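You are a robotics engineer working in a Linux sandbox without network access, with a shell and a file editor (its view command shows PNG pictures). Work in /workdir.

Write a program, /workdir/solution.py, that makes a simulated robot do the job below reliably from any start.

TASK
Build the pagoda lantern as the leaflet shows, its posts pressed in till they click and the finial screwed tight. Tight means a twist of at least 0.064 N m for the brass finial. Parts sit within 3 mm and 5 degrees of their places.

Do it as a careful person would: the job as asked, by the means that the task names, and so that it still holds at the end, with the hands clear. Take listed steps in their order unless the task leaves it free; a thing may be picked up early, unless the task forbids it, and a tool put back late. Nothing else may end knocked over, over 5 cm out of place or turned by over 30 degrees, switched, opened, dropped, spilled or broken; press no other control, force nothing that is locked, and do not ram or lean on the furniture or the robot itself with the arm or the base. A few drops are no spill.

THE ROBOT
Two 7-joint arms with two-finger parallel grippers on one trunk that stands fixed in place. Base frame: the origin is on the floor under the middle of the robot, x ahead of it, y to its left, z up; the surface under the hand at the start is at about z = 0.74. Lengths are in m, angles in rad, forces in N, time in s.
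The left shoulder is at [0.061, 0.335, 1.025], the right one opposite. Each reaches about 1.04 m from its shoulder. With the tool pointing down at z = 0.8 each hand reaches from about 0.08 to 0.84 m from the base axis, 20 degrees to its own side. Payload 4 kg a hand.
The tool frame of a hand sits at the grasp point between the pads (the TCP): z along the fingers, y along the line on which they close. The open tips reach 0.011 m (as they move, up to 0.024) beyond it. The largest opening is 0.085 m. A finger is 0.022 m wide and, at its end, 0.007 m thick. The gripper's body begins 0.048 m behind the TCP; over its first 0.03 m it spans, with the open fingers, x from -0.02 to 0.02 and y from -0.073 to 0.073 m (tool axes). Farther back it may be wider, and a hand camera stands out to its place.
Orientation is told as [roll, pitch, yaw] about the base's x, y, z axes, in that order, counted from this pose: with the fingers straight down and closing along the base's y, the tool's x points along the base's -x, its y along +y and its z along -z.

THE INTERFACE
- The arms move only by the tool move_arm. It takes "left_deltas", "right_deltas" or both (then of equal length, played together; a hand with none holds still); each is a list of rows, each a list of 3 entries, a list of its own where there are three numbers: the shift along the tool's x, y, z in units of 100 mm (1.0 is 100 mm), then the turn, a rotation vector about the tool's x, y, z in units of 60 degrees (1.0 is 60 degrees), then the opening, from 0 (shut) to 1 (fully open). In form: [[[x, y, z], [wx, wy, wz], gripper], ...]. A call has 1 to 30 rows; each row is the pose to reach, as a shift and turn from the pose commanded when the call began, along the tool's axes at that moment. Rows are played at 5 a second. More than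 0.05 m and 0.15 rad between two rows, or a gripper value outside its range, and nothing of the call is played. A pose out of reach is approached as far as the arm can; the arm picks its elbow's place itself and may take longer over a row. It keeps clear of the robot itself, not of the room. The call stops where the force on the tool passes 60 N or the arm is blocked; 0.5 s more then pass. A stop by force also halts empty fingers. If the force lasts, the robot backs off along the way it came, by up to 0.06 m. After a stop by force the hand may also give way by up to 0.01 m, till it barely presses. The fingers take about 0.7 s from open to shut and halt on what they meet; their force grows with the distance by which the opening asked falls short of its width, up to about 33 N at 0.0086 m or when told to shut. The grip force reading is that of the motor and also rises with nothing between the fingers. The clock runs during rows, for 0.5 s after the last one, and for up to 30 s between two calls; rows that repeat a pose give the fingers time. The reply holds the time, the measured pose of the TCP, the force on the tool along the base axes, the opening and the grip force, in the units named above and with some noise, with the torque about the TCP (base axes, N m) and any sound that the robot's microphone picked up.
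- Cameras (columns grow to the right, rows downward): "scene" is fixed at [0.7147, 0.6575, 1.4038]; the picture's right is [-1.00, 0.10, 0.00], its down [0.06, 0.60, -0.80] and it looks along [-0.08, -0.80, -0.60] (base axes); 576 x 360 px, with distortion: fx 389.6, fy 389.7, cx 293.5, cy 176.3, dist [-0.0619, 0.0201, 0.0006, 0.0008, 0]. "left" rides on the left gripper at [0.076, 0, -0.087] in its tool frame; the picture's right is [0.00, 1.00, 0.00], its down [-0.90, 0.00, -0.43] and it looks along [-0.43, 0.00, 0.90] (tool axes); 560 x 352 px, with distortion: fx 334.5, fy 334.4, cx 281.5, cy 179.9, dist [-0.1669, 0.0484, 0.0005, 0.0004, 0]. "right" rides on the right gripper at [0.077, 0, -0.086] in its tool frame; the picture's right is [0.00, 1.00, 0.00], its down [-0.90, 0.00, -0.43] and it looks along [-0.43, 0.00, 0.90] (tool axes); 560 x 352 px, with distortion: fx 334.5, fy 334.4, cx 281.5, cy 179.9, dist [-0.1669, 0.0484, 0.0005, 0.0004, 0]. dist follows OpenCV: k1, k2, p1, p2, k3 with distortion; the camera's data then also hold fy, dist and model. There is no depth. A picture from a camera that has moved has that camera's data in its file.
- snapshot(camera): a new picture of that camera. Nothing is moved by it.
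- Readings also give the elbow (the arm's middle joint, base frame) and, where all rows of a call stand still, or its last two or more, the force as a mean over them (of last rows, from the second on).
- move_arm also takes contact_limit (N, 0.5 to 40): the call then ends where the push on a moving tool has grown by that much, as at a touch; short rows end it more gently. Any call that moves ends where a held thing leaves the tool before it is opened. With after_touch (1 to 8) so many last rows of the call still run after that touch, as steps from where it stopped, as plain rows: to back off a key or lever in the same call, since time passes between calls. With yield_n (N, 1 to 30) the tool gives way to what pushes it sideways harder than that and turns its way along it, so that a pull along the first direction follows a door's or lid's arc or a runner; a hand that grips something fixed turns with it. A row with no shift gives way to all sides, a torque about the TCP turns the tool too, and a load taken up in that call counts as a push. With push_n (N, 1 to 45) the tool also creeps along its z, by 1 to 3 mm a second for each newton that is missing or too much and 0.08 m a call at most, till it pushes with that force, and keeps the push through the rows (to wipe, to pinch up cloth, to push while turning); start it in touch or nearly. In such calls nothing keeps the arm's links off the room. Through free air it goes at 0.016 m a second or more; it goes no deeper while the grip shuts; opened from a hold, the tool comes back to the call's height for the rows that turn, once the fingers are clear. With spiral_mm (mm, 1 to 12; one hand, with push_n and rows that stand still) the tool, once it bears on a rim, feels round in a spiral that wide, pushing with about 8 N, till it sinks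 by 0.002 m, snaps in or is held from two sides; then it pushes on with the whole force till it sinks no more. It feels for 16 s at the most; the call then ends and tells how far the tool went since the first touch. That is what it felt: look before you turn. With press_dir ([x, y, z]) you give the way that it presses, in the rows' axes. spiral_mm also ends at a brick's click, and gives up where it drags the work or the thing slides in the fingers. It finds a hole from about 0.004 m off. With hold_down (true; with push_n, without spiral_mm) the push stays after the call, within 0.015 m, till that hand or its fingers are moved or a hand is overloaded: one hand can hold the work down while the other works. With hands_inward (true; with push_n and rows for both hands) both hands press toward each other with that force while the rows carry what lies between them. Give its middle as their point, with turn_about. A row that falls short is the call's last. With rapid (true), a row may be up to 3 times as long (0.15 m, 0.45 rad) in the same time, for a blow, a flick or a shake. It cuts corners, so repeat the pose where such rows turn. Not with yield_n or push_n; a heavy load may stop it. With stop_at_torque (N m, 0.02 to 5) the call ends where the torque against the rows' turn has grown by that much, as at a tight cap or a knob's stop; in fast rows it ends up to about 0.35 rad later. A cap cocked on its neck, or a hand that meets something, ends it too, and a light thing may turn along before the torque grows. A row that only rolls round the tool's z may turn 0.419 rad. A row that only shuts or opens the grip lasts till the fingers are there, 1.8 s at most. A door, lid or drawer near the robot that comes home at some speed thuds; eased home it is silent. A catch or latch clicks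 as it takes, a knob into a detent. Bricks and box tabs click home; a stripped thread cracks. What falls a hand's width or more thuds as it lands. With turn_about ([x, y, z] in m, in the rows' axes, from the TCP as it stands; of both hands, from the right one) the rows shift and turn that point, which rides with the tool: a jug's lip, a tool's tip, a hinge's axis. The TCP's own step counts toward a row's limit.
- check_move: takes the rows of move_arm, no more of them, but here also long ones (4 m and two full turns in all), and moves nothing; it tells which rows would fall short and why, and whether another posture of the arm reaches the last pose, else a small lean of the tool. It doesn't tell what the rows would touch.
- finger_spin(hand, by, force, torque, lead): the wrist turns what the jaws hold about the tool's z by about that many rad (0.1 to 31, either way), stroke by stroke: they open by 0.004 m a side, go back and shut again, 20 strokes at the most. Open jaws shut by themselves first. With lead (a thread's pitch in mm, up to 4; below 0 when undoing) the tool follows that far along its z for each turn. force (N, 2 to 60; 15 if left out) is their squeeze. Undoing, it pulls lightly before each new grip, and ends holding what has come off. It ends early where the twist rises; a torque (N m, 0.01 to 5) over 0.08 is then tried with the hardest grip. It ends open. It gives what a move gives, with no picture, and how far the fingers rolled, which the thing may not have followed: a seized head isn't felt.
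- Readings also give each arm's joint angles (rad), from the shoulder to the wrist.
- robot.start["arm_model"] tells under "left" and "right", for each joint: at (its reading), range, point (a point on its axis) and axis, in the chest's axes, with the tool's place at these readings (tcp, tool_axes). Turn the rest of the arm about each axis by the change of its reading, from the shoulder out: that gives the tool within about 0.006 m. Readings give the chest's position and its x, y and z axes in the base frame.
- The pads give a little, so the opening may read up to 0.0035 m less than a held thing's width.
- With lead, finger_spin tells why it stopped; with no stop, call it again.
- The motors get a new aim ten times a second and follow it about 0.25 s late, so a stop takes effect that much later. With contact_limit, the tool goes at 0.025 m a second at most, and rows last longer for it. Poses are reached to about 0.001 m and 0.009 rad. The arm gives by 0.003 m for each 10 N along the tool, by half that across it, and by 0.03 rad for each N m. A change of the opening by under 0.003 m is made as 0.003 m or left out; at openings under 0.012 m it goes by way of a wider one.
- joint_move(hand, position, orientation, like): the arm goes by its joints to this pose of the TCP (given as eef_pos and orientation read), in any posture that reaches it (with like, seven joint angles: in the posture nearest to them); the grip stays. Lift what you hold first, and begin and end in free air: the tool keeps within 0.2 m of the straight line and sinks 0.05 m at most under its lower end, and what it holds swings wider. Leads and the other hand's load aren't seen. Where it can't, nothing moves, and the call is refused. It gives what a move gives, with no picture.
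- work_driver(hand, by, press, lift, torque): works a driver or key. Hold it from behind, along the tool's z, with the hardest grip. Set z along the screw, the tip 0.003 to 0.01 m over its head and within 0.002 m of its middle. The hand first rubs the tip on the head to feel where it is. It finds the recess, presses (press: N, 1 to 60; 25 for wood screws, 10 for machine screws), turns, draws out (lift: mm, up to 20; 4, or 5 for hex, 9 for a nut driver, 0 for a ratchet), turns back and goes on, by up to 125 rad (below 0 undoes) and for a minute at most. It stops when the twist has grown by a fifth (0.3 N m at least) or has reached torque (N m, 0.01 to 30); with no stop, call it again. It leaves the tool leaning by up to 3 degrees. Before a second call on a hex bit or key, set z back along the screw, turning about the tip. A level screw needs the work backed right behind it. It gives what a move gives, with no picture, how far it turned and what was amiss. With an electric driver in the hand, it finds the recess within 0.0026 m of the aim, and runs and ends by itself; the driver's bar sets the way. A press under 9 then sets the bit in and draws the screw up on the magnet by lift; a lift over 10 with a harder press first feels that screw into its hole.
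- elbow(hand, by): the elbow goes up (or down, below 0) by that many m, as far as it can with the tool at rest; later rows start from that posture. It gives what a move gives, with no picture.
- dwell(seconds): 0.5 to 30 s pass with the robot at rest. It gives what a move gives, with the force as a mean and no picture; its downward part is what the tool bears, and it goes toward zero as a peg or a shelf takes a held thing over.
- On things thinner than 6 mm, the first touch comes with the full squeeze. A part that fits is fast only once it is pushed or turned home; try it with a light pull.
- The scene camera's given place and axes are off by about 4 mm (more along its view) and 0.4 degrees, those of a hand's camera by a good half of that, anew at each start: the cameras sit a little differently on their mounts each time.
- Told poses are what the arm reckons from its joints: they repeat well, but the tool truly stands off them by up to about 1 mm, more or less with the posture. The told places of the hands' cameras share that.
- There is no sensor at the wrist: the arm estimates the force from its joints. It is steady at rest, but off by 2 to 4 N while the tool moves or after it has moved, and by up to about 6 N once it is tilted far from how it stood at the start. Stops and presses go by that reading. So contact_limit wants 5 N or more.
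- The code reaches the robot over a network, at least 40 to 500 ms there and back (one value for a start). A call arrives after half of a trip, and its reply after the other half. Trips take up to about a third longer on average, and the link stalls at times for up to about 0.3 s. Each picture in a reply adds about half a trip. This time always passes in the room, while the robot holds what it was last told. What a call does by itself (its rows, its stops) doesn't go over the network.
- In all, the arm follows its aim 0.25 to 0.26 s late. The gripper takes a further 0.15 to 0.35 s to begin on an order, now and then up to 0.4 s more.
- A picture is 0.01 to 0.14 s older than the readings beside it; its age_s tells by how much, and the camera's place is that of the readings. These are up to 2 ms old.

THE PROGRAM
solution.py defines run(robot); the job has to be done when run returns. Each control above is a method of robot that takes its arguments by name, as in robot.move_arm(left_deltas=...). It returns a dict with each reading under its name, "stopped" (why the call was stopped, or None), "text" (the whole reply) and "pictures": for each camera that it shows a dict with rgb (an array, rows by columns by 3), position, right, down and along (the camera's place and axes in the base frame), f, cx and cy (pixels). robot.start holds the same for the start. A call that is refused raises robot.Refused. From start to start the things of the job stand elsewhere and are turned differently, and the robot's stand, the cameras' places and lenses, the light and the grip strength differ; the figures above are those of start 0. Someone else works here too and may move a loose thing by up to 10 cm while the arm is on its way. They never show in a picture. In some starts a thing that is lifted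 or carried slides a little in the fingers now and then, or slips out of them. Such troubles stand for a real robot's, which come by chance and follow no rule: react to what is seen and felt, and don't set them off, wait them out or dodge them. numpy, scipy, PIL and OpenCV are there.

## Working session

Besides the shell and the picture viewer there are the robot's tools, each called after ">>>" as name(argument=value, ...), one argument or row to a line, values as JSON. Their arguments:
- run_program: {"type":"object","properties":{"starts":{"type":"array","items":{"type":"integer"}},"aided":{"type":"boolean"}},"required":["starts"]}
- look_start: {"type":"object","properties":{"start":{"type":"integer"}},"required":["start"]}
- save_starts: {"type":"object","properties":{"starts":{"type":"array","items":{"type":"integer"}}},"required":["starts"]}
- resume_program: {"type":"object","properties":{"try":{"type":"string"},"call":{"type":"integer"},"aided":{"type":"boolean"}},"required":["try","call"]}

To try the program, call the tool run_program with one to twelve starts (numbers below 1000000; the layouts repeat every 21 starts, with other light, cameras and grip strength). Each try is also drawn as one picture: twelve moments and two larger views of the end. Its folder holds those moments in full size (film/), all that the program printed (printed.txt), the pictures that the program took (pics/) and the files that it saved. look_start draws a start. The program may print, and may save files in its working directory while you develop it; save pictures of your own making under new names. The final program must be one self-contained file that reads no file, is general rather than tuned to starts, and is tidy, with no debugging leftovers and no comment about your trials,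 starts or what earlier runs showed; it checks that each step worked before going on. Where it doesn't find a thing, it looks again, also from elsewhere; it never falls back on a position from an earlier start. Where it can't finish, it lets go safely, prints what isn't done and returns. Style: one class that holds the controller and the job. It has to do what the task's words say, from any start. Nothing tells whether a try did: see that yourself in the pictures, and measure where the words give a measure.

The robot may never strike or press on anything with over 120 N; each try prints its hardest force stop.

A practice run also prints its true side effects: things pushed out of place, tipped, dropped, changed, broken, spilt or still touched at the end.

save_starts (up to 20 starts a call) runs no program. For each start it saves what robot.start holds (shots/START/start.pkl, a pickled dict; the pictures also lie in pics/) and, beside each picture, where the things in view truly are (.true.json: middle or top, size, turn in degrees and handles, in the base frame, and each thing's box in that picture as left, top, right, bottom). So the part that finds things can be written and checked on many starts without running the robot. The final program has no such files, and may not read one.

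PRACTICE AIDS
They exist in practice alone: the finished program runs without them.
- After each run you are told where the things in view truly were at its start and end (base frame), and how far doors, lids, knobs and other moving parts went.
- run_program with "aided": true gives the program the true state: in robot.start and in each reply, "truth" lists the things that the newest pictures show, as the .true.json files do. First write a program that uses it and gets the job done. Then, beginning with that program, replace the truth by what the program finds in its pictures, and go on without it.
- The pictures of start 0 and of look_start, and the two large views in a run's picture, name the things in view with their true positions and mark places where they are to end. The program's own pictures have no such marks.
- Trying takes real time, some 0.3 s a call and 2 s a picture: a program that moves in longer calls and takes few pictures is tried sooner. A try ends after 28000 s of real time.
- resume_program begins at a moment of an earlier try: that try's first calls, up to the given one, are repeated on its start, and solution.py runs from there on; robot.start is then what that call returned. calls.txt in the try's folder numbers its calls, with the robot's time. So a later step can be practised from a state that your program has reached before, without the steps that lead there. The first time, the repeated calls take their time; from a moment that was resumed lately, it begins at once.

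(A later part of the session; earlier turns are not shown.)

```bash
cd /workdir; cat src/e_job.py
```

```text
    # ---------------------------------------------------------------- handling the parts

    def take(self, plan):
        """Looks at a thing from just above and grips it there; tells whether the plan still suited it."""
        hand, thing, rule = plan.hand, plan.thing, GRIPS[plan.thing.kind]
        expected = thing.pose @ plan.grip
        self.travel(hand, raised(expected, 0.045), rule.gap)
        self.confirm(thing, self.look(hand))
        target = thing.pose @ plan.grip
        if distance(target, expected) > 0.008 or abs(target[:3, :3] - expected[:3, :3]).max() > 0.15:
            return False
        self.move(hand, raised(target, self.aim[hand][2, 3] - target[2, 3]))
        if all(self.feel(hand, target, 7.0, 0.005) and self.aim[hand][2, 3] > target[2, 3] + 0.002 for _ in range(2)):
            raise Setback(f"something is in the way of the {thing.kind}")
        error = np.linalg.inv(target) @ self.measured(hand)
        if abs(self.jaws(hand, 0.0) - rule.width) > min(0.005, 0.65 * rule.width):
            self.jaws(hand, rule.gap)
            raise Setback(f"the fingers missed the {thing.kind}")
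        self.held = Record(hand=hand, thing=thing, origin=thing.pose, holder=thing.holder, slide=plan.slide,
                           grip=plan.grip @ pose(error[0, 3], 0.0, error[2, 3], lean=error[2, 0]))
        thing.holder = None
        self.gauge(self.look(hand), IN_PLACE, 0.003)
        return True

    def gauge(self, view, slack, reach):
        """Measures in a picture how the held thing sits in the hand."""
        self.locate(self.held.thing, [view], slack, reach)
        self.held.grip = np.linalg.inv(self.held.thing.pose) @ view.tool

    def let_go(self, where):
        """Opens the jaws round a thing that has come to rest at a pose, and lifts the hand off it."""
        hand, thing, self.held = self.held.hand, self.held.thing, None
        thing.pose, thing.last_held = where, where[:2, 3]
        self.jaws(hand, GRIPS[thing.kind].gap)
        self.move(hand, raised(self.aim[hand], 0.045), 0.015)

    def line_up(self, goal):
        """Holds the thing's foot steady at a pose in free air."""
        hand, grip = self.held.hand, self.held.grip
        self.move(hand, goal @ grip)
        for _ in range(3):
            error = goal[:3, 3] - (self.measured(hand) @ np.linalg.inv(grip))[:3, 3]
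            if np.hypot(*error[:2]) < 0.0004:
                break
            self.play(hand, [pose(*(0.8 * error)) @ self.aim[hand]] * 2)

    def descend(self, goal):
        """Lowers the held thing straight down till it bears, and tells how far that is above a goal."""
        hand = self.held.hand
        self.feel(hand, raised(self.aim[hand], -self.shortfall(goal) - 0.006))
        return self.shortfall(goal)

    def shortfall(self, goal):
        return self.measured(self.held.hand)[2, 3] - (goal @ self.held.grip)[2, 3]

    def lower(self, goal, entry=0.0, short=np.inf, push=6):
        """Lowers the held thing into a goal, feeling round at its mouth if need be; tells how far it stays above."""
        self.line_up(raised(goal, entry + self.held.slide + 0.004))
        if self.descend(goal) > max(short, entry - 0.015):
            self.push(self.held.hand, push, 3, spiral_mm=5)
        for _ in range(2):
            if 0.015 < self.shortfall(goal) < entry - 0.015:
                self.descend(goal)
        return self.shortfall(goal)

    def set_down(self, goal):
        """Carries the held thing to a pose on the table or in its block, and leaves it there."""
        self.travel(self.held.hand, goal @ self.held.grip)
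        if self.held.thing.kind in ("post", "pane") and upright(goal):
            self.lower(goal, 0.02, 0.009)
        else:
            self.lower(goal)
        self.let_go(goal)

    def put_aside(self, thing, stopovers, later):
        """Puts a thing down at the stopover that costs least in all; tells whether there is a way."""
        plan = self.plan([thing], stopovers, self.things, later)
        if plan and self.take(plan):
            self.set_down(stopovers[plan.goal])
        return plan is not None

    def fetch(self, kind):
        """Takes a part in a grip that suits a free seat, by way of the table if need be, and tells that seat."""
        for _ in range(8):
            parts = self.loose(kind, self.things)
            strays = [part for part in parts if part.holder is None]
            plan = self.next_plan(strays or parts, self.things)
            if strays and (plan is None or (plan.cost > STOPOVER + 1 and kind == "votive")):
                goals = self.plinth.pose @ np.concatenate(self.free_seats(kind, self.things))
                others = [other for other in self.things if other is not strays[0]]
                if self.put_aside(strays[0], *self.stopovers(strays[0], goals, others)):
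                    continue
            if plan is None and all(np.linalg.norm(middle(stray) - middle(self.plinth)) > 0.12 for stray in strays):
                plan = self.next_plan(parts, self.things)
            if plan is None:
                break
            if kind == "roof":
                self.confirm(self.plinth, self.view_of(plan.hand, self.plinth))
            if self.take(plan):
                return plan.seat
        raise Setback(f"the hands can't bring the {kind} to its place")

    def aim_at(self, seat):
        """Carries the held part above a seat, looks at both, and tells where that seat truly is."""
        hand, kind = self.held.hand, self.held.thing.kind
        self.travel(hand, self.plinth.pose @ seat @ self.held.grip)
        view = self.look(hand)
        if kind in ("votive", "roof", "finial"):
            self.gauge(view, SLIDING, 0.008)
        if kind == "finial":
            roof = next(thing for thing in self.things if thing.kind == "roof")
            self.confirm(roof, view)
            return pose(*(roof.pose[:2, 3] - self.plinth.pose[:2, 3])) @ self.plinth.pose @ seat
        if kind != "roof":
            self.confirm(self.plinth, view)
        return self.plinth.pose @ seat

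    def sound_post(self, goal):
        """Touches the plinth beside a socket with the held post, to learn how far it has slid in the fingers."""
        beside = pose(*0.25 * (self.plinth.pose[:2, 3] - goal[:2, 3]), PARTS["post"].entry) @ goal
        self.move(self.held.hand, raised(self.aim[self.held.hand], 0.025), 0.01)
        self.held.grip = pose(z=self.lower(beside)) @ self.held.grip

    def insert(self, kind):
        """Fetches a part and puts it into a seat; it is let go only once it is felt to be in."""
        seat, rule = self.fetch(kind), PARTS[kind]
        part = self.held.thing
        for _ in range(4):
            goal = self.aim_at(seat)
            self.clicked = False
            short = self.lower(goal, rule.entry, rule.short, rule.push)
            if -0.004 < short < rule.short or self.clicked:
                part.holder, part.home = self.plinth, kind == "post" and self.clicked
                part.short = THREAD_LENGTH if kind == "finial" else short
                self.let_go(goal)
                return
            if kind == "post":
                self.sound_post(self.plinth.pose @ seat)
        raise Setback(f"the {kind} doesn't go into its place")

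    def press(self, part, forces):
        """Presses on a part's top with shut fingers, harder until it clicks; tells how far it stood too high."""
        top = placed(part.pose, np.array([[0, 0, BOXES[part.kind][0][3]]]))[0]
        yaws = np.arange(-6, 7) / 4
        if part.kind == "pane":
            yaws = yaw_of(part.pose) + np.array([-0.7, 0.0, 0.7, np.pi - 0.7, np.pi, np.pi + 0.7])
        yaw, lean = (a.ravel() for a in np.meshgrid(yaws, [0.0, 0.15, 0.25, 0.35, 0.45]))
        tip = pose(np.where(lean > 0, PAD - 0.001, 0.0), 0.0, -fingertip(0.0))
        hand, target = self.easiest(tool(*top, yaw, lean) @ tip, [other for other in self.things if other is not part])
        self.travel(hand, raised(target, 0.02 if part.kind == "post" else 0.05), 0.0)
        self.clicked = False
        self.feel(hand, raised(target, -0.008), 6.0, 0.003)
        height = self.measured(hand)[2, 3] - target[2, 3]
        for force in forces:
            if height > -0.004 and not self.clicked:
                self.push(hand, force, 6)
        self.move(hand, raised(target, max(height, 0) + 0.02), 0.01)
        if height < -0.004:
            part.holder = None
            raise Setback(f"the {part.kind} is not in its place")
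        return height

    # ---------------------------------------------------------------- the steps of the job

    def bring_plinth_into_reach(self):
        """Slides the empty plinth a little by its ring if one of its sides is out of reach."""
        for bearable in (4.5, 6.0, 6.0):
            if self.rehearse(self.plinth.pose)[0] < bearable:
                return
            for place in self.plinth_places()[:25]:
                plan = self.plan([self.plinth], place[None], self.things)
                if plan and self.rehearse(place)[0] < 4:
                    break
            else:
                return
            if self.take(plan):
                self.move(plan.hand, raised(self.aim[plan.hand], 0.002))
                self.move(plan.hand, raised(place @ self.held.grip, 0.002), 0.005)
                self.feel(plan.hand, raised(place @ self.held.grip, -0.001))
                self.let_go(place)
                self.confirm(self.plinth, self.look(plan.hand))

    def clear_finial(self):
        """Lays the finial aside beforehand if the finished lantern would be in the way of the hand."""
        finial = self.loose("finial", self.things)[0]
        later = [thing for thing in self.rehearse(self.plinth.pose)[1] if thing.kind != "finial"]
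        for _ in range(3):
            stopovers, cost = self.stopovers(finial, self.plinth.pose @ seats("finial")[0], later)
            waiting = self.plan([finial], stopovers, later, cost)
            now = self.plan([finial], stopovers, self.things, cost)
            if now is None or (waiting and waiting.cost < now.cost + 1):
                return
            self.put_aside(finial, stopovers, cost)

    def active_hand(self):
        return max(HANDS, key=lambda hand: distance(self.aim[hand], self.rest_pose(hand)))

    def finish_post(self, post):
        """Presses a post in till it clicks."""
        self.press(post, (15, 25, 35, 45))
        if not self.clicked:
            raise Setback("a post doesn't click")

    def finish_pane(self, pane):
        """Checks a pane, and pushes it down its grooves if it was let go above its seat."""
        self.finish_resting(pane)
        if pane.short > 0.002 and not any(self.press(pane, (8,)) < 0.002 for _ in range(3)):
            raise Setback("a pane doesn't go down its grooves")

    def finish_finial(self, finial):
        """Runs the finial down in strokes about its own axis, for which the tool may lean, and tightens it."""
        rule, stroke = GRIPS["finial"], 1.05
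        hand = self.nearest_hand(finial)
        facing = self.bearing(hand, finial.pose)

        def grip(yaw, lean):
            point = finial.pose[:3, 3] + rule.height * UP
            return tool(*point, facing + yaw, lean) @ pose(z=PAD - fingertip(rule.width))

        def least_lean(yaws, rise):
            for lean in np.arange(13) / 20:
                if np.isfinite(self.strain(hand, raised(grip(yaws, lean), rise))).all():
                    return lean
            raise Setback("the finial is out of reach")

        def turn(yaw, lean, **options):
            now = tool_numbers(self.aim[hand], facing)[3:5] - (facing, 0)
            count = int(np.hypot(yaw - now[0], lean - now[1]) / 0.13) + 1
            first, *others = grip(*np.linspace(now, (yaw, lean), count + 1)[1:].T)
            return self.play(hand, [*self.line(hand, self.aim[hand], first), *others], **options)

        lean = max(least_lean(np.array([-stroke, stroke]), 0.01), least_lean(0.0, 0.05))
        self.travel(hand, raised(grip(0.0, lean), 0.045), rule.gap)
        self.confirm(finial, self.look(hand))
        self.move(hand, raised(grip(0.0, lean), 0.04))
        self.feel(hand, grip(0.0, lean), 7.0)
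        for _ in range(50):
            turn(stroke, lean)
            self.trim(hand, 0.5)
            if self.jaws(hand, 0.021) < 0.0235:
                finial.holder = None
                raise Setback("the finial is off its stud")
            stopped = turn(-stroke, lean, stop_at_torque=0.15)
            advance = (stroke + facing - tool_numbers(self.aim[hand], facing)[3]) * THREAD_PITCH / (2 * np.pi)
            finial.pose = raised(finial.pose, -np.clip(finial.short, 0, advance))
            finial.short -= advance
            self.jaws(hand, rule.gap)
            if finial.short < THREAD_PITCH * (0.5 if stopped else -0.1):
                turn(0.0, least_lean(0.0, 0.0))
                if self.tighten(hand) and self.tighten(hand):
                    turn(0.0, lean)
                    return
        raise Setback("the finial doesn't come tight")

    def tighten(self, hand):
        """Twists the finial on, and tells whether it stood firm against more than the twist wanted."""
        stopped = self.call("finger_spin", hand=hand, by=0.7, lead=THREAD_PITCH * 1e3, torque=TIGHT)
        self.aim[hand] = self.measured(hand)
        return stopped and "torque asked for" in self.reading["stopped"]

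    def finish_resting(self, part):
        """Checks that a part which has just been let go is seen in its place."""
        self.confirm(part, self.look(self.active_hand()))

    def assemble(self):
        """Goes on with the leaflet's steps from wherever the lantern has got to."""
        if len(self.group(self.plinth)) == 1:
            self.bring_plinth_into_reach()
        if self.loose("roof", self.things):
            self.clear_finial()
        finishes = {"post": self.finish_post, "pane": self.finish_pane, "finial": self.finish_finial}
        for kind in PARTS:
            while not all(thing.home for thing in self.things if thing.kind == kind):
                part = next((part for part in self.group(self.plinth) if part.kind == kind and not part.home), None)
                if part is None:
                    self.insert(kind)
                else:
                    finishes.get(kind, self.finish_resting)(part)
                    part.home = True

    def free_hands(self):
        """Puts back what is held or, failing that, sets it down where it is."""
        held = self.held
        if held:
            try:
                self.set_down(held.origin)
                held.thing.holder = held.holder
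            finally:
                if self.held:
                    self.descend(held.origin)
                    self.let_go(self.measured(held.hand) @ np.linalg.inv(held.grip))

    def undone(self):
        return [thing.kind for thing in self.things if thing.kind in PARTS and not thing.home]

    def build(self):
        """Does the job, looking the table over anew after each setback, and leaves the hands empty and clear."""
        setbacks = []
        while self.undone() and setbacks.count(len(self.undone())) < PATIENCE:
            try:
                if self.bare is None:
                    for hand in HANDS:
                        self.swing(hand, self.rest_pose(hand))
                self.free_hands()
                self.survey(len(setbacks))
                self.assemble()
            except (Setback, self.robot.Refused) as trouble:
                print("Setback:", trouble)
                setbacks.append(len(self.undone()))
        for step in (self.free_hands, lambda: self.rest("left"), lambda: self.rest("right")):
            try:
                step()
            except (Setback, self.robot.Refused) as trouble:
                print("Setback:", trouble)
        print("Not done: " + ", ".join(self.undone()) if self.undone() else "Done: the lantern is built.")


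def run(robot):
    LanternBuilder(robot).build()
```

```bash
cd /workdir; cat src/a_head.py src/a2_shapes.py
```

```text
"""Builds the pagoda lantern: four posts, the votive, four panes, the roof and the finial.

Poses are 4 x 4 matrices in the base frame. A thing's own frame lies in the middle of its
foot, with z up its axis. Lengths are in m, angles in rad, forces in N.
"""
import re
from copy import copy, deepcopy
from types import SimpleNamespace as Record

import cv2
import numpy as np
from scipy.ndimage import (binary_dilation, binary_opening, distance_transform_edt, gaussian_filter1d, label,
                           maximum_filter)
from scipy.spatial import ConvexHull
from scipy.spatial.transform import Rotation

HANDS = ("left", "right")
UP = np.array([0.0, 0.0, 1.0])
TABLE = 0.74

# The arm and the gripper.
UPPER_ARM, FOREARM, WRIST, REACH = 0.4208, 0.3143, 0.3095, 0.731
FULL_OPENING, PAD = 0.085, 0.011
FLIP = np.diag([1.0, -1.0, -1.0, 1.0])

# The map of the table: its corner, the size of a cell, the number of cells, and every other cell's place.
MAP_CORNER, CELL, MAP_SIZE = np.array([0.3, -0.7]), 0.002, (400, 700)
MAP_POINTS = np.dstack([MAP_CORNER + CELL * np.dstack(np.indices(MAP_SIZE)), np.zeros(MAP_SIZE)])[::2, ::2]

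# The room that each thing takes, as boxes (half length, half width, bottom, top).
BOXES = {
    "plinth": [(0.072, 0.072, 0.0, 0.024), (0.026, 0.026, 0.024, 0.033)],
    "post": [(0.008, 0.008, 0.0, 0.117)],
    "votive": [(0.02, 0.02, 0.0, 0.06)],
    "pane": [(0.0455, 0.0015, 0.0, 0.094)],
    "roof": [(0.081, 0.081, 0.0, 0.03), (0.048, 0.048, 0.03, 0.046), (0.028, 0.028, 0.046, 0.06),
             (0.016, 0.016, 0.06, 0.08), (0.003, 0.003, 0.08, 0.089)],
    "finial": [(0.0135, 0.0135, 0.0, 0.04)],
    "post block": [(0.055, 0.055, 0.0, 0.022)],
    "pane block": [(0.055, 0.095, 0.0, 0.026)],
}

# How each part is held: its width and the jaws' gap around it, the height of the grip on it, how far the
# fingertips reach past that, their least height over its foot, the number of ways round, the greatest lean.
GRIPS = {
    "plinth": Record(width=0.052, gap=0.07, height=0.03, depth=PAD, floor=0.0255, ways=24, lean=0.31),
    "post": Record(width=0.016, gap=0.032, height=0.099, depth=PAD, floor=0.004, ways=4, lean=1.05),
    "votive": Record(width=0.04, gap=0.054, height=0.05, depth=PAD, floor=0.003, ways=24, lean=1.05),
    "pane": Record(width=0.003, gap=0.018, height=0.077, depth=PAD, floor=0.003, ways=2, lean=0.85),
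    "roof": Record(width=0.032, gap=0.052, height=0.07, depth=PAD, floor=0.0605, ways=4, lean=0.75),
    "finial": Record(width=0.027, gap=0.044, height=0.022, depth=0.016, floor=0.0025, ways=36, lean=1.05),
}

# The parts in the leaflet's order: how far above its seat each enters, how far short of it it may be let go,
# and the push with which it feels for the way in.
PARTS = {
    "post": Record(entry=0.011, short=0.004, push=12),
    "votive": Record(entry=0.009, short=0.004, push=8),
    "pane": Record(entry=0.105, short=0.04, push=6),
    "roof": Record(entry=0.01, short=0.004, push=8),
    "finial": Record(entry=0.003, short=0.002, push=8),
}
STUD_HEIGHT, THREAD_LENGTH, THREAD_PITCH = 0.086, 0.006, 0.001
TIGHT = 0.13  # N m: twice the twist that is asked for
SLIDE = 0.01  # room for a carried part to slide down in the fingers
DEEPER = 0.017  # how much deeper, and so more safely, a pane is held where there is room
SPARE_REACH = 0.007  # reach that a rehearsal leaves unused
SCATTER = 0.17  # how far from the hand a part that slips out may come to rest
STOPOVER = 3.0  # the cost of putting a part down on its way
PATIENCE = 7  # the number of setbacks over one part after which the job is given up

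# How freely a fit may shift and turn a thing on the table, in a holder, in the hand or fallen, and a camera.
ON_TABLE = np.array([0.003, 0.003, 0.0, 0.0, 0.0, 0.1])
IN_PLACE = np.array([0.001, 0.001, 0.0, 0.0, 0.0, 0.02])
SLIDING = np.array([0.001, 0.001, 0.005, 0.0, 0.0, 0.02])
ANYHOW = np.array([0.005, 0.005, 0.005, 0.05, 0.05, 0.05])
ON_MOUNT = np.array([0.002, 0.002, 0.003, 0.004, 0.004, 0.004])


class Setback(Exception):
    """Something went otherwise than planned, so the table has to be looked over anew."""


def pose(x=0.0, y=0.0, z=0.0, yaw=0.0, lean=0.0, side=0.0):
    """The pose, or an array of poses, at a point and turned by yaw, then lean, then side."""
    x, y, z, yaw, lean, side = np.broadcast_arrays(x, y, z, yaw, lean, side)
    turns = Rotation.from_euler("ZYX", np.stack([yaw, -lean, side], -1).reshape(-1, 3))
    result = np.tile(np.eye(4), x.shape + (1, 1))
    result[..., :3, :3] = turns.as_matrix().reshape(x.shape + (3, 3))
    result[..., :3, 3] = np.stack([x, y, z], -1)
    return result


def tool(*numbers, **named):
    """A pose of the tool: fingers down, the camera on the side of yaw, the fingers leaning there."""
    return pose(*numbers, **named) @ FLIP


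def tool_numbers(tools, near=0.0):
    """The inverse of tool(), with the yaw that lies nearest to the given one."""
    yaw = near + wrap(np.arctan2(tools[..., 1, 0], tools[..., 0, 0]) - near)
    lean = np.arcsin(np.clip(tools[..., 2, 0], -1, 1))
    side = np.arctan2(-tools[..., 2, 1], -tools[..., 2, 2])
    return np.concatenate([tools[..., :3, 3], np.stack([yaw, lean, side], -1)], -1)


def wrap(angle):
    return (angle + np.pi) % (2 * np.pi) - np.pi


def unit(vectors):
    return vectors / (np.linalg.norm(vectors, axis=-1, keepdims=True) + 1e-12)


def raised(poses, by):
    return pose(z=by) @ poses


def placed(poses, points):
    """Points given in the frame of a pose, or of each pose, in the base frame."""
    return points @ np.swapaxes(poses[..., :3, :3], -1, -2) + poses[..., None, :3, 3]


def distance(first, second):
    return np.linalg.norm(first[..., :3, 3] - second[..., :3, 3], axis=-1)


def yaw_of(frame):
    return np.arctan2(frame[1, 0], frame[0, 0])


def upright(frame):
    return frame[2, 2] > 0.9


def look_up(table_map, points):
    """The values of a map of the table under points."""
    cells = np.clip(np.round((points[..., :2] - MAP_CORNER) / CELL).astype(int), 0, np.array(MAP_SIZE) - 1)
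    return table_map[cells[..., 0], cells[..., 1]]


def box_points(box, count=2):
    """A grid of points that fills a box, with so many along each edge."""
    length, width, bottom, top = box
    steps = np.linspace(-1, 1, count)
    return np.array([(length * a, width * b, (bottom + top + (top - bottom) * c) / 2)
                     for a in steps for b in steps for c in steps])


def middle(thing):
    return placed(thing.pose, box_points(BOXES[thing.kind][0])).mean(0)


def fingertip(opening):
    """How far the fingertips reach beyond the TCP."""
    return np.sqrt(0.0575 ** 2 - (opening / 2 - 0.0057) ** 2) - 0.033


def hand_points(opening):
    """Points on the fingers, and on the rest of the hand, in the tool frame."""
    half, tip = opening / 2, fingertip(opening)
    outline = [(0, 0, 11), (7, 0, 11), (0, 8, 11), (8, 8, 11), (0, 16, 11), (10, 16, 11),
               (0, 26, 11), (12, 26, 11), (0, 37, 11), (8, 40, 19), (15, 42, 19), (24, 44, 13),
               (32, 51, 13), (36, 60, 10), (6, 52, 19), (18, 54, 19)]
    fingers = [(a * width / 1e3, b * (half + out / 1e3), tip - back / 1e3)
               for out, back, width in outline for a in (-1, 0, 1) for b in (-1, 1)]
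    body = [(x, y, -0.048) for x in (-0.02, 0, 0.02) for y in np.linspace(-1, 1, 9) * (half + 0.04)]
    body += [(x, y, z) for x in (-0.02, 0.02) for y in np.linspace(-0.066, 0.066, 9) for z in (-0.062, -0.08)]
    body += [(x, y, -0.087 + 0.47 * (x - 0.076)) for x in np.linspace(0.04, 0.1, 5) for y in (-0.021, 0, 0.021)]
    body += [(x, y, z) for x, z in ((0.108, -0.1), (-0.045, -0.1), (-0.068, -0.1), (-0.068, -0.12),
                                    (-0.068, -0.14)) for y in (-0.024, -0.008, 0.008, 0.024)]
    body += [(0.09, y, z) for y in np.linspace(-0.045, 0.045, 5) for z in (-0.15, -0.19)]
    body += [(0.046 * np.cos(a), 0.046 * np.sin(a), z) for a in np.arange(10) * np.pi / 5
             for z in np.linspace(-0.095, -0.35, 11)]
    return np.array(fingers), np.array(body)


def stances(kind):
    """The ways in which a thing can stand or lie on the table."""
    lying = {"post": (0.0079, np.pi / 2, 0.06), "votive": (0.02, np.pi / 2, 0.03), "finial": (0.0135, 1.47, 0.022)}
    if kind not in lying:
        return [pose(z=TABLE)]
    height, tilt, centre = lying[kind]
    return [pose(z=TABLE), pose(z=TABLE + height, lean=tilt) @ pose(z=-centre)]


def kit():
    """The things of the job, as yet unplaced, with the posts and the panes in their blocks.

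    Each has its holder, whether it is home in the lantern, how far short of home it was left, and where
    it was last held.
    """
    def thing(kind, x=0.0, y=0.0, z=0.0, holder=None):
        return Record(kind=kind, pose=pose(x, y, TABLE + z), holder=holder, home=False, short=0.0, last_held=None)

    posts, panes = thing("post block"), thing("pane block")
    return [thing("plinth"), thing("roof"), posts, panes, thing("votive"), thing("finial"),
            *(thing("post", x, y, 0.01, posts) for x in (-0.03, 0.03) for y in (-0.03, 0.03)),
            *(thing("pane", 0.0, y, 0.006, panes) for y in (-0.075, -0.025, 0.025, 0.075))]


def seats(kind):
    """Where parts of a kind belong, in the plinth's frame: a list of places, each in every way round."""
    quarters = np.arange(4) * np.pi / 2
    if kind == "post":
        return [pose(yaw=turn) @ pose(0.05, 0.05, 0.013, quarters) for turn in quarters]
    if kind == "pane":
        return [pose(yaw=turn) @ pose(0.0, 0.05, 0.024, quarters[::2]) for turn in quarters]
    if kind == "roof":
        return [pose(z=0.119, yaw=quarters)]
    height = 0.024 if kind == "votive" else 0.119 + STUD_HEIGHT
    return [pose(z=height, yaw=np.arange(12) * np.pi / 6)]


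def solid(colour, points, sharp=True):
    """A convex piece of a thing; its outline is fitted to pictures if it is sharp."""
    hull = ConvexHull(points)
    return Record(colour=colour, points=np.array(points)[hull.vertices], sharp=sharp,
                  planes=np.unique(hull.equations.round(7), axis=0))


def slab(length, width, bottom, top, x=0.0, y=0.0):
    """The corners of a box that is given in mm."""
    return (box_points((length, width, bottom, top)) + (x, y, 0)) / 1e3


def lathed(*profile, sides=32):
    """Points on a turned shape whose radii and heights are given in mm."""
    angles = np.arange(sides) * 2 * np.pi / sides
    return np.array([(radius * np.cos(a), radius * np.sin(a), z) for radius, z in profile for a in angles]) / 1e3


def rods(radius, *path):
    """Straight pieces of a round rod along a level or sloping path that is given in mm."""
    pieces = []
    for start, end in zip(np.array(path[:-1]), np.array(path[1:])):
        x, y, z = end - start
        frame = pose(*start / 1e3, np.arctan2(y, x), np.arctan2(z, np.hypot(x, y)) - np.pi / 2)
        pieces.append(placed(frame, lathed((radius, 0), (radius, np.linalg.norm(end - start)), sides=12)))
    return pieces


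def fourfold(colour, *pieces):
    """Solids that repeat at every quarter turn."""
    return [solid(colour, placed(pose(yaw=turn * np.pi / 2), points)) for points in pieces for turn in range(4)]


# What each thing looks like.
SHAPES = {
    "plinth": [solid("brass", slab(72, 72, 0, 6)), solid("blue", slab(68, 68, 6, 24)),
               solid("brass", lathed((26, 24), (26, 33))), solid("blue", lathed((21, 32), (21, 33.02)), False),
               *fourfold("hole", slab(5.9, 5.9, 23, 24.02, 50, 50))],
    "post": [solid("blue", slab(4, 4, 11, 117)), solid("blue", slab(5, 5, 0, 11)),
             *fourfold("blue", np.vstack([slab(2.8, 2.8, 12, 111, 5.05, 5.05), slab(1.8, 1.8, 117, 117, 6.05, 6.05)]))],
    "votive": [solid("pink", lathed((20, 0), (20, 57.8), (18.3, 59.5)))],
    "pane": [solid("white", np.vstack([slab(45.5, 1.6, 3.5, 90.5), slab(42, 1.6, 0, 94)]))],
    "roof": [solid("blue", np.vstack([slab(80, 80, 6, 14), slab(48, 48, 24, 24)]), False),
             solid("blue", np.vstack([slab(48, 48, 24, 24), slab(16, 16, 54, 54)]), False),
             solid("blue", slab(16, 16, 54, 80), False), solid("brass", lathed((2.9, 80), (2.9, 88), sides=12)),
             *fourfold("brass", *rods(1.5, (17, 17, 57.5), (32, 32, 41), (48, 48, 29), (64, 64, 24), (78, 78, 27)))],
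    "finial": [solid("brass", lathed((11.9, 0), (11.9, 3), (8, 5.6), sides=20)),
               solid("brass", lathed((8, 3), (8, 14), sides=20)),
               solid("brass", lathed((8.3, 11), (10.5, 14), (12.5, 18), (13.3, 22), (12.7, 26), (10.2, 31), (5.8, 36),
                                     (0.9, 40), sides=24))],
    "post block": [solid("wood", slab(54.9, 54.9, 0, 22)), *fourfold("hole", slab(6, 6, 21, 22.02, 30, 30))],
    "pane block": [solid("wood", slab(54.9, 94.9, 0, 26)),
                   *[solid("hole", slab(46.5, 1.8, 25, 26.02, 0, y)) for y in (-75, -25, 25, 75)]],
}


def hand_shape(opening):
    """The fingers as the hand's own camera sees them, in the tool frame."""
    half, tip = opening * 500, fingertip(opening) * 1e3
    pieces = ([(-0.5, -0.5, 11.5), (8, -0.5, 11.5), (-0.5, 38, 11.5), (14, 38, 11.5), (13, 22, 11.5)],
              [(5, 36, 20), (5, 58, 20), (20, 58, 20), (20, 36, 20)],
              [(14, 36, 14), (14, 60, 14), (30, 40, 14), (62 - half / 2, 66, 14), (62 - half / 2, 85, 14)])
    return [solid("hand", np.array([(a * width, side * (half + out), tip - back) for out, back, width in piece
                                    for a in (-1, 1)]) / 1e3) for piece in pieces for side in (-1, 1)]


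def cast(origin, rays, bodies):
    """What each ray meets first among bodies (pose, solids): the body's number, its colour and the distance."""
    owner, colour = np.full(len(rays), -1), np.full(len(rays), "", "U5")
    depth = np.full(len(rays), np.inf)
    for number, (frame, solids) in enumerate(bodies):
        start, along = (origin - frame[:3, 3]) @ frame[:3, :3], rays @ frame[:3, :3]
        for piece in solids:
            rate = along @ piece.planes[:, :3].T + 1e-12
            reach = -(start @ piece.planes[:, :3].T + piece.planes[:, 3]) / rate
            enter, leave = np.where(rate < 0, reach, 0).max(1), np.where(rate < 0, np.inf, reach).min(1)
            hit = enter < np.minimum(leave, depth)
            owner[hit], colour[hit], depth[hit] = number, piece.colour, enter[hit]
    return owner, colour, depth


def told_camera(picture):
    """The pose of a picture's camera as the robot tells it."""
    frame, axes = pose(*picture["position"]), [picture[axis] for axis in ("right", "down", "along")]
    frame[:3, :3] = Rotation.from_matrix(np.transpose(axes)).as_matrix()
    return frame


def project(view, camera, points):
    """The pixels at which a camera sees points."""
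    local = (points - camera[:3, 3]) @ camera[:3, :3]
    x, y = np.moveaxis(np.clip(local[..., :2] / np.maximum(local[..., 2:], 1e-3), -1.5, 1.5), -1, 0)
    k1, k2, p1, p2, k3 = view.distortion
    r = x * x + y * y
    scale = 1 + r * (k1 + r * (k2 + r * k3))
    bent = x * scale + 2 * p1 * x * y + p2 * (r + 2 * x * x), y * scale + p1 * (r + 2 * y * y) + 2 * p2 * x * y
    return np.stack(bent, -1) * view.lens.diagonal()[:2] + view.lens[:2, 2]


def rays_through(view, camera, pixels):
    """The directions in which a camera sees pixels."""
    flat = cv2.undistortPointsIter(pixels.reshape(-1, 1, 2).astype(float), view.lens, view.distortion, None, None,
                                   (cv2.TERM_CRITERIA_COUNT, 12, 0)).reshape(-1, 2)
    return unit(np.column_stack([flat, np.ones(len(flat))])) @ camera[:3, :3].T


def nudge(numbers):
    """The pose of a small shift and a small rotation vector."""
    result = pose(*numbers[:3])
    result[:3, :3] = Rotation.from_rotvec(numbers[3:]).as_matrix()
    return result


# For each material, the least and the greatest logarithm of red over green, and of blue over green.
COLOURS = {"blue": (-0.35, 0.17, 0.08, 1.5), "brass": (0.06, 0.5, -2.0, -0.38), "wood": (0.13, 0.3, -0.42, -0.15),
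           "pink": (0.09, 0.45, -0.06, 0.15), "table": (-0.06, 0.06, -0.07, 0.07)}


def likeness(colours, name):
    """How far colours are that of a material, from 0 to 1; holes and white count against the rest of their row."""
    if name in ("hole", "white"):
        level = np.log(colours[..., 2 if name == "white" else 1] + 8)
        return np.clip(2 * (level - level.mean(-1, keepdims=True)) * (1 if name == "white" else -1) + 0.5, -1, 2)
    red, green, blue = np.moveaxis(np.log(colours + 8), -1, 0)
    least_red, most_red, least_blue, most_blue = COLOURS[name]
    inside = np.min([red - green - least_red, most_red - red + green,
                     blue - green - least_blue, most_blue - blue + green], 0)
    return np.clip(0.5 + inside / 0.06, 0, 1)
```

```bash
cd /workdir; cat src/b_arm.py src/d1_fit.py src/d2_find.py
```

```text
class LanternBuilder:
    """The controller of both arms, and the job."""

    def __init__(self, robot):
        self.robot = robot
        self.reading = robot.start
        chest, axes = np.array(robot.start["chest position"]), np.array(robot.start["chest axes"])
        self.shoulder = {hand: chest + robot.start["arm_model"][hand]["point"][1] @ axes for hand in HANDS}
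        self.aim = {hand: self.measured(hand) for hand in HANDS}
        self.opening = {hand: FULL_OPENING for hand in HANDS}
        self.rig, self.mount, self.balance = {}, {}, {}
        self.reach = REACH
        self.held = None
        self.clicked = False
        self.things = kit()
        self.plinth = self.things[0]
        self.clutter = np.full(MAP_SIZE, TABLE + 0.13, np.float32)
        self.bare = None

    # ---------------------------------------------------------------- moving the arms

    def call(self, control, **arguments):
        """Uses a control of the robot, keeps its readings and tells whether it was stopped."""
        self.reading = {**self.reading, **getattr(self.robot, control)(**arguments)}
        self.clicked |= bool(re.search("heard:.*(snap|click)", self.reading["text"]))
        return bool(self.reading["stopped"])

    def measured(self, hand):
        roll, pitch, yaw = self.reading[hand + "_orientation"]
        return pose(*self.reading[hand + "_eef_pos"], yaw, -pitch, roll) @ tool(yaw=np.pi)

    def bearing(self, hand, frame):
        x, y = frame[:2, 3] - self.shoulder[hand][:2]
        return np.arctan2(y, x)

    def nearest_hand(self, thing):
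        return min(HANDS, key=lambda hand: np.linalg.norm(thing.pose[:3, 3] - self.shoulder[hand]))

    def line(self, hand, start, end, step=0.04, turn_step=0.135):
        """Poses from start to end, turning the way round that keeps the wrist off its stop."""
        first, last = (tool_numbers(frame, self.bearing(hand, frame)) for frame in (start, end))
        change = last - first
        turn = np.hypot(change[3], np.linalg.norm(change[4:])) + 0.5 * min(abs(change[3]), abs(change[5]))
        count = int(max(np.linalg.norm(change[:3]) / step, turn / turn_step)) + 1
        return tool(*(first + change * np.linspace(0, 1, count + 1)[1:, None]).T)

    def play(self, hand, poses, **options):
        """Moves through the poses and tells whether it was stopped on the way."""
        for first in range(0, len(poses), 20):
            part = np.array(poses[first:first + 20])
            rows = [[(10 * step[:3, 3]).tolist(),
                     (Rotation.from_matrix(step[:3, :3]).as_rotvec() * 3 / np.pi).tolist(),
                     self.opening[hand] / FULL_OPENING] for step in np.linalg.inv(self.aim[hand]) @ part]
            stopped = self.call("move_arm", **{hand + "_deltas": rows}, **options)
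            stopped = stopped or "out of reach" in self.reading["text"]
            self.aim[hand] = self.measured(hand) if stopped or "push_n" in options else part[-1]
            self.check_hold()
            if stopped:
                return True
        return False

    def check_hold(self):
        """Makes sure that a held thing is still there; one that isn't is first looked for where it came from."""
        held = self.held
        if held and self.reading[held.hand + "_opening"] < 0.35 * GRIPS[held.thing.kind].width:
            held.thing.last_held = self.measured(held.hand)[:2, 3]
            held.thing.pose, held.thing.holder, self.held = held.origin, held.holder, None
            raise Setback(f"the {held.thing.kind} slipped out of the fingers")

    def trim(self, hand, share):
        """In free air, takes a share of the tool's error for a slip in the reckoning of its aim."""
        aim = tool_numbers(self.aim[hand])
        self.aim[hand] = tool(*(aim + share * (tool_numbers(self.measured(hand), aim[3]) - aim)))

    def fly(self, hand, poses):
        """Moves through poses that lie in free air."""
        if self.play(hand, poses):
            raise Setback(f"the {hand} hand was stopped on its way")
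        self.trim(hand, 0.6)

    def move(self, hand, target, step=0.025):
        self.fly(hand, self.line(hand, self.aim[hand], target, step))

    def feel(self, hand, target, limit=6.0, step=0.004):
        """Moves straight until it touches something, and tells whether it did."""
        return self.play(hand, self.line(hand, self.aim[hand], target, step), contact_limit=limit)

    def push(self, hand, force, rows, **options):
        """Pushes straight down with a force for the time of so many rows."""
        down = (-self.aim[hand][2, :3]).tolist()
        self.play(hand, [self.aim[hand]] * rows, push_n=force, press_dir=down, **options)

    def jaws(self, hand, opening):
        """Sets the jaws, waits for them and tells the width between them."""
        if opening != self.opening[hand]:
            self.opening[hand] = opening
            self.play(hand, [self.aim[hand]] * 3)
        return self.reading[hand + "_opening"]

    def swing(self, hand, target):
        """Goes by the joints into a posture with the elbow up and the wrist in mid range."""
        angles = Rotation.from_matrix((target @ tool(yaw=np.pi))[:3, :3]).as_euler("xyz")
        self.call("joint_move", hand=hand, position=target[:3, 3].tolist(), orientation=angles.tolist(),
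                  like=[0.0, 0.5, -0.2, 1.5, 0.1, 1.0, 0.0])
        self.aim[hand] = self.measured(hand)

    def rest_pose(self, hand):
        return tool(0.5, 1.35 * self.shoulder[hand][1], 1.03, 0.0, 0.2)

    def rest(self, hand):
        if distance(self.aim[hand], self.rest_pose(hand)) > 0.05:
            self.fly(hand, self.route(hand, self.aim[hand], self.rest_pose(hand), self.things))

    def twisted(self, hand):
        """Whether the elbow has drifted far out or the wrist has turned over."""
        angles = self.reading[hand + "_joint angles"]
        return abs(angles[2]) > 1.45 or abs(angles[4]) > 1.9 or angles[5] < -0.05

    def unwind(self, hand):
        """Rises well clear of the table and swings back into a good posture."""
        high = raised(self.rest_pose(hand), 0.1)
        self.play(hand, self.line(hand, self.aim[hand], raised(self.aim[hand], high[2, 3] - self.aim[hand][2, 3])))
        self.swing(hand, high)

    def travel(self, hand, target, opening=None):
        """Goes over everything on the table to the target, or as near above it as is clear, and sets the jaws."""
        self.rest(HANDS[hand == "left"])
        others = [thing for thing in self.things if not (self.held and thing is self.held.thing)]
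        for _ in range(2):
            if self.twisted(hand):
                self.unwind(hand)
            self.fly(hand, self.route(hand, self.aim[hand], target, others, self.held, opening))
            if not self.twisted(hand):
                break
        if opening is not None:
            self.jaws(hand, opening)

    # ---------------------------------------------------------------- fitting shapes to pictures

    def look(self, hand):
        """Takes a picture with a hand's camera; a held thing is taken to have moved along with that camera."""
        self.call("snapshot", camera=hand)
        picture = self.reading["pictures"][hand]
        lens = np.array([[picture["f"], 0, picture["cx"]], [0, picture["fy"], picture["cy"]], [0, 0, 1]])
        view = Record(hand=hand, rgb=picture["rgb"].astype(np.float32), told=told_camera(picture), lens=lens,
                      distortion=np.array(picture["dist"], float), opening=self.reading[hand + "_opening"],
                      tool=self.measured(hand))
        if self.held:
            self.held.thing.pose = view.told @ self.rig[hand] @ np.linalg.inv(self.held.grip)
            self.held.grip = np.linalg.inv(self.held.thing.pose) @ view.tool
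        self.rig[hand] = np.linalg.inv(view.told) @ view.tool
        return view

    def camera(self, view):
        return view.told @ self.mount[view.hand]

    def sample(self, view, pixels):
        """The picture's colours at pixels, balanced so that the table is grey."""
        columns, rows = np.moveaxis(pixels.astype(np.float32), -1, 0)
        colours = cv2.remap(view.rgb, columns, rows, cv2.INTER_LINEAR, borderMode=cv2.BORDER_REPLICATE)
        return colours * self.balance[view.hand]

    def scene(self, view, things):
        """The bodies in a picture: the given things, then all others, then the hand."""
        others = [other for other in self.things if not any(other is thing for thing in things)]
        return [(thing.pose, SHAPES[thing.kind]) for thing in things + others] + [(view.tool, hand_shape(view.opening))]

    def outline(self, view, things):
        """Points on the things' visible outlines, with their pixels, normals and the colours on both sides."""
        camera, points, tangents, inner = self.camera(view), [], [], []
        for thing in things:
            for piece in SHAPES[thing.kind]:
                corners = placed(thing.pose, piece.points)
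                local = (corners - camera[:3, 3]) @ camera[:3, :3]
                if piece.sharp and local[:, 2].min() > 0.02:
                    flat = (local[:, :2] / local[:, 2:] * view.lens[0, 0]).astype(np.float32)
                    ring = cv2.convexHull(flat, returnPoints=False).ravel()
                    ring = np.append(ring, ring[0])
                    lengths = np.append(0, np.cumsum(np.linalg.norm(np.diff(flat[ring], axis=0), axis=1)))
                    side, share = np.divmod(np.interp(np.arange(1, lengths[-1], 3), lengths, range(len(ring))), 1)
                    start, end = corners[ring[side.astype(int)]], corners[ring[side.astype(int) + 1]]
                    points += list(start + share[:, None] * (end - start))
                    tangents += list(unit(end - start))
                    inner += [piece.colour] * len(side)
        points, tangents, inner = np.reshape(points, (-1, 3)), np.reshape(tangents, (-1, 3)), np.array(inner, "U5")
        pixels = project(view, camera, points)
        normals = unit(project(view, camera, points + 1e-4 * tangents) - pixels) @ [[0, -1], [1, 0]]
        shown = np.flatnonzero(((pixels > 3) & (pixels < np.array(view.rgb.shape[1::-1]) - 4)).all(1))
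        outer = inner.copy()
        if len(shown):
            probes = pixels[shown] + np.array([-1.6, 0.3, 2.0])[:, None, None] * normals[shown]
            hits = cast(camera[:3, 3], rays_through(view, camera, probes), self.scene(view, things))
            owner, colour, depth = (hit.reshape(3, -1) for hit in hits)
            outer[shown] = colour[2]
            far = np.linalg.norm(points[shown] - camera[:3, 3], axis=1)
            shown = shown[(owner[0] < len(things)) & (colour[0] == inner[shown]) & (depth[0] > far - 0.03)
                          & (colour[1:] != inner[shown]).all(0) & (colour != "hand").all(0)]
        return Record(points=points[shown], pixels=pixels[shown], normals=normals[shown],
                      inner=inner[shown], outer=outer[shown])

    def edges(self, view, things, reach):
        """Looks across the things' outlines, as far as the reach, for the edges that the picture has."""
        marks = self.outline(view, things)
        marks.found = np.zeros(len(marks.points), bool)
        if not len(marks.points):
            return marks
        far = np.linalg.norm(marks.points.mean(0) - view.told[:3, 3])
        span = max(reach * view.lens[0, 0] / far, 2.0)
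        steps = np.arange(-span - 1.5, span + 1.51, 0.25)
        lines = marks.pixels[:, None] + steps[:, None] * marks.normals[:, None]
        along = marks.normals[:, None, ::-1] * (1, -1)
        colours = sum(self.sample(view, lines + shift * along) for shift in (-1, 0, 1)) / 3
        change = np.zeros(colours[:, 12:, 0].shape)
        for names, sign in ((marks.inner, 1), (marks.outer, -1)):
            for name in set(names):
                like = likeness(colours[names == name], name or "table")
                change[names == name] += np.maximum(sign * (like[:, :-12] - like[:, 12:]), 0)
        slope = 4 * np.linalg.norm(gaussian_filter1d(colours, 2.4, axis=1, order=1), axis=-1)[:, 6:-6]
        peak = (slope[:, 1:-1] >= slope[:, :-2]) & (slope[:, 1:-1] > slope[:, 2:])
        strength = peak * (slope * np.minimum(change, 1))[:, 1:-1]
        best = (strength / (1 + (steps[7:-7] / span) ** 2)).argmax(1)
        before, at, after = (np.take_along_axis(slope, best[:, None] + step, 1)[:, 0] for step in range(3))
        offsets = steps[best + 7] + 0.125 * (before - after) / np.minimum(before - 2 * at + after, -1e-6)
        marks.pixels = marks.pixels + offsets[:, None] * marks.normals
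        marks.found = strength[np.arange(len(best)), best] > 4
        return marks

    def fit(self, thing, views, slack, reach=0.008, mount_slack=0.0):
        """Moves a thing and what it holds till their outlines lie on the pictures' edges; tells the share that does.

        The slack says how freely it shifts along, and turns about, the base's axes; the mount's slack says
        the same of the camera of the first view.
        """
        things = self.group(thing)
        hand, scales = views[0].hand, np.concatenate([slack, mount_slack * np.ones(6)])
        for share in (1, 0.6, 0.3, 0.1, 0.05):
            marks = [self.edges(view, things, share * reach) for view in views]
            pivot = pose(*middle(thing))

            def errors(change):
                motion, mount = pivot @ nudge(change[:6]) @ np.linalg.inv(pivot), nudge(change[6:])
                return np.concatenate([((project(view, self.camera(view) @ mount, placed(motion, mark.points))
                                         - mark.pixels) * mark.normals).sum(1)[mark.found]
                                       for view, mark in zip(views, marks)])

            start, step = errors(np.zeros(12)), np.zeros(12)
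            slopes = np.column_stack([(errors(0.01 * change) - start) / 0.01 for change in np.diag(scales)])
            for width in np.geomspace(max(2 * np.abs(start).mean() if len(start) else 0, 0.5), 0.4 + share, 8):
                weighted = slopes.T / (1 + ((start + slopes @ step) / width) ** 2)
                step = np.linalg.solve(weighted @ slopes + np.eye(12), -weighted @ start)
            left = errors(step * scales)
            self.put(thing, pivot @ nudge((step * scales)[:6]) @ np.linalg.inv(pivot) @ thing.pose)
            self.mount[hand] = self.mount[hand] @ nudge((step * scales)[6:])
        return (abs(left) < 1).sum() / max(sum(len(mark.found) for mark in marks), 20)

    # ---------------------------------------------------------------- finding the things

    def group(self, thing):
        return [thing] + [other for other in self.things if other.holder is thing]

    def put(self, thing, where):
        motion = where @ np.linalg.inv(thing.pose)
        for member in self.group(thing):
            member.pose = motion @ member.pose

    def evidence(self, views, colour, height):
        """For each picture, how far every other cell of the map looks like a material, and which it shows."""
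        likes, shown = [], []
        for view in views:
            camera = self.camera(view)
            pixels = project(view, camera, MAP_POINTS + height * UP)
            fingers = project(view, camera, placed(view.tool, np.array([[PAD, 0, fingertip(view.opening)]])))
            likes.append(likeness(self.sample(view, pixels), colour))
            shown.append(((pixels > 0) & (pixels < (view.rgb.shape[1] - 1, fingers[0, 1] - 2))).all(-1))
        return np.array(likes) * shown, np.array(shown)

    def matches(self, thing, stance, views):
        """The places at which the pictures have the colours of a thing in that stance, with their scores."""
        half = int(np.linalg.norm(placed(stance, box_points(BOXES[thing.kind][0]))[:, :2], axis=1).max() / 2 / CELL) + 4
        x, y = np.mgrid[-half:half + 1, -half:half + 1] * 2 * CELL
        bodies = [(stance @ np.linalg.inv(thing.pose) @ member.pose, SHAPES[member.kind])
                  for member in self.group(thing) if member.kind != "pane"]
        rays = unit(np.stack([x, y, 0 * x + TABLE - 20], -1)).reshape(-1, 3)
        owner, colour, depth = (hits.reshape(x.shape) for hits in cast(20 * UP, rays, bodies))
        height = 20 - np.minimum(depth, 20)
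        patches = [(colour == name) & (height // 0.012 == level) for name in COLOURS
                   for level in np.unique(height[colour == name] // 0.012)]
        total = sum(np.sqrt(patch.sum()) for patch in patches)
        rim = binary_dilation(owner >= 0, iterations=3) & ~binary_dilation(owner >= 0)
        layers = [(colour[patch][0], height[patch].mean(), patch / np.sqrt(patch.sum()) / total)
                  for patch in sorted(patches, key=np.sum)]
        layers += [(*layers[-1][:2], -0.5 * rim / rim.sum()), ("table", TABLE, 0.4 * rim / rim.sum())]
        yaws = np.arange(64) * np.pi / 32
        scores = np.zeros((len(yaws), *MAP_POINTS.shape[:2]), np.float32)
        for name, level, weights in layers:
            likes, shown = self.evidence(views, name, level)
            mean = (likes.sum(0) / (shown.sum(0) + 0.3)).astype(np.float32)
            for score, yaw in zip(scores, yaws):
                turn = cv2.getRotationMatrix2D((half, half), np.degrees(yaw), 1)
                score += cv2.filter2D(mean, -1, cv2.warpAffine(weights, turn, x.shape))
        peaks = (scores > 0.45) & (scores == maximum_filter(scores, (25, 9, 9), mode="wrap"))
        return [(scores[way, row, column], pose(*MAP_POINTS[row, column, :2], 0.0, yaws[way]) @ stance)
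                for way, row, column in np.argwhere(peaks)]

    def locate(self, thing, views, slack=ON_TABLE, reach=0.008, least=0.5):
        """Refines a thing's pose, and tells whether the pictures show it there; if not, its pose stays."""
        before = thing.pose
        if self.fit(thing, views, slack, reach) > least:
            return True
        self.put(thing, before)
        return False

    def find(self, thing, views):
        """Searches the whole table for a thing that is broad enough to stand out; tells whether it was found."""
        if thing.kind in ("post", "pane"):
            return False
        matches = [match for stance in stances(thing.kind) for match in self.matches(thing, stance, views)]
        tried = []
        for _, where in sorted(matches, key=lambda match: -match[0]):
            if len(tried) < 30 and not any(upright(where) and upright(other) and distance(where, other) < 0.012
                                           for other in tried):
                tried.append(where)
                self.put(thing, where)
                if self.locate(thing, views, reach=min(max(BOXES[thing.kind][0]) / 4, 0.024), least=0.6):
                    return True
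        return False

    def confirm(self, thing, view):
        """Makes sure from a close view that a thing is where it was, and refines its pose."""
        if not self.locate(thing.holder or thing, [view]):
            raise Setback(f"the {(thing.holder or thing).kind} is no longer where it was")
        if thing.holder and not self.locate(thing, [view], IN_PLACE, 0.003, 0.4):
            thing.holder = None
            raise Setback(f"the {thing.kind} is not in its place")

    def view_of(self, hand, thing, yaw=0.0, lean=0.44):
        """Looks at a thing from nearby, with the hand turned and leaning as nearly like this as it can."""
        yaws, leans = (a.ravel() for a in np.meshgrid(np.arange(-13, 14) / 10, np.arange(-4, 18) / 20))
        targets = tool(*middle(thing), self.bearing(hand, thing.pose) + yaws, leans) @ pose(0.002, 0.0, -0.175)
        cost = 0.1 * self.strain(hand, raised(targets, 0.02), 0.55) + (yaws - yaw) ** 2 + 4 * (leans - lean) ** 2
        if not np.isfinite(cost).any():
            raise Setback(f"the {thing.kind} is out of reach")
        self.travel(hand, targets[cost.argmin()], FULL_OPENING)
        return self.look(hand)

    def views_round(self, hand, thing):
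        return [self.view_of(hand, thing, *way) for way in ((-1.3, 0.25), (0.0, 0.7), (0.0, -0.1), (1.3, 0.25))]

    def overview(self, attempt):
        """Pictures of the whole table from above, taken from other places at each attempt."""
        shift = 0.03 * min(attempt, 1) * np.array([np.cos(2.4 * attempt), np.sin(2.4 * attempt)])
        views = []
        for hand in sorted(HANDS, key=lambda hand: -distance(self.aim[hand], self.rest_pose(hand))):
            for spot in ((0.5, 0.1), (0.66, 0.1), (0.66, 0.32), (0.5, 0.32)):
                x, y = spot + shift
                self.travel(hand, tool(x, y * np.sign(self.shoulder[hand][1]), 1.08, 0.0, 0.5), FULL_OPENING)
                views.append(self.look(hand))
        return views

    def calibrate(self, views):
        """Finds each camera's colour cast from the table, and how it truly sits from views round the plinth."""
        for hand in HANDS:
            colours = np.concatenate([view.rgb[:200:4, ::4].reshape(-1, 3) for view in views if view.hand == hand])
            greys = colours[(colours.max(1) < 1.35 * colours.min(1)) & (colours.min(1) > 80)]
            self.balance[hand], self.mount[hand] = 160 / np.median(greys, 0), np.eye(4)
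        matches = self.matches(self.plinth, pose(z=TABLE), views)
        if not matches:
            raise Setback("the plinth is not to be seen")
        self.plinth.pose = max(matches, key=lambda match: match[0])[1]
        for hand in (views[-1].hand, views[0].hand):
            own = [view for view in views if view.hand == hand] + self.views_round(hand, self.plinth)
            if self.fit(self.plinth, own, ON_TABLE, 0.012, ON_MOUNT) < 0.6:
                raise Setback("the plinth is no longer where it was")

    def map_table(self, views):
        """Maps where the table is bare, and gives a height to all else on it that doesn't belong to the job."""
        self.clutter = np.full(MAP_SIZE, TABLE, np.float32)
        known = self.padded(self.heights(self.things), 0.012)[::2, ::2] > TABLE + 0.013
        grey = self.evidence(views, "table", TABLE)[0].max(0) > 0.5
        patches = label(binary_opening(grey | known, iterations=3))[0]
        table = patches == np.bincount(patches.ravel())[1:].argmax() + 1
        foreign = binary_opening(np.maximum.accumulate(table & ~known) & ~table, iterations=3)
        heights = foreign * np.minimum(0.05 + 1.2 * CELL * distance_transform_edt(foreign), 0.15)
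        self.clutter += np.kron(heights, np.ones((2, 2)))
        self.bare = np.kron(table, np.ones((2, 2))) > 0

    def seek(self, thing, views):
        """Looks for a thing where it was, then where it may have fallen, then all over; tells whether it was found."""
        if thing.holder and (thing.holder is self.plinth or thing.last_held is None):
            return True
        before = thing.pose
        if self.locate(thing, views, IN_PLACE if thing.holder else ON_TABLE):
            return True
        if self.recover(thing, views) or self.find(thing, views):
            thing.holder = None
            return True
        self.put(thing, before)
        return False

    def survey(self, attempt):
        """Looks the table over, and finds every thing that isn't where it was."""
        views = self.overview(attempt)
        if self.bare is None:
            self.calibrate(views)
        missing = [thing.kind for thing in self.things if not self.seek(thing, views)]
        if self.bare is None or not missing:
            self.map_table(views)
        if missing:
            raise Setback(f"the {missing[0]} is not to be seen")
```

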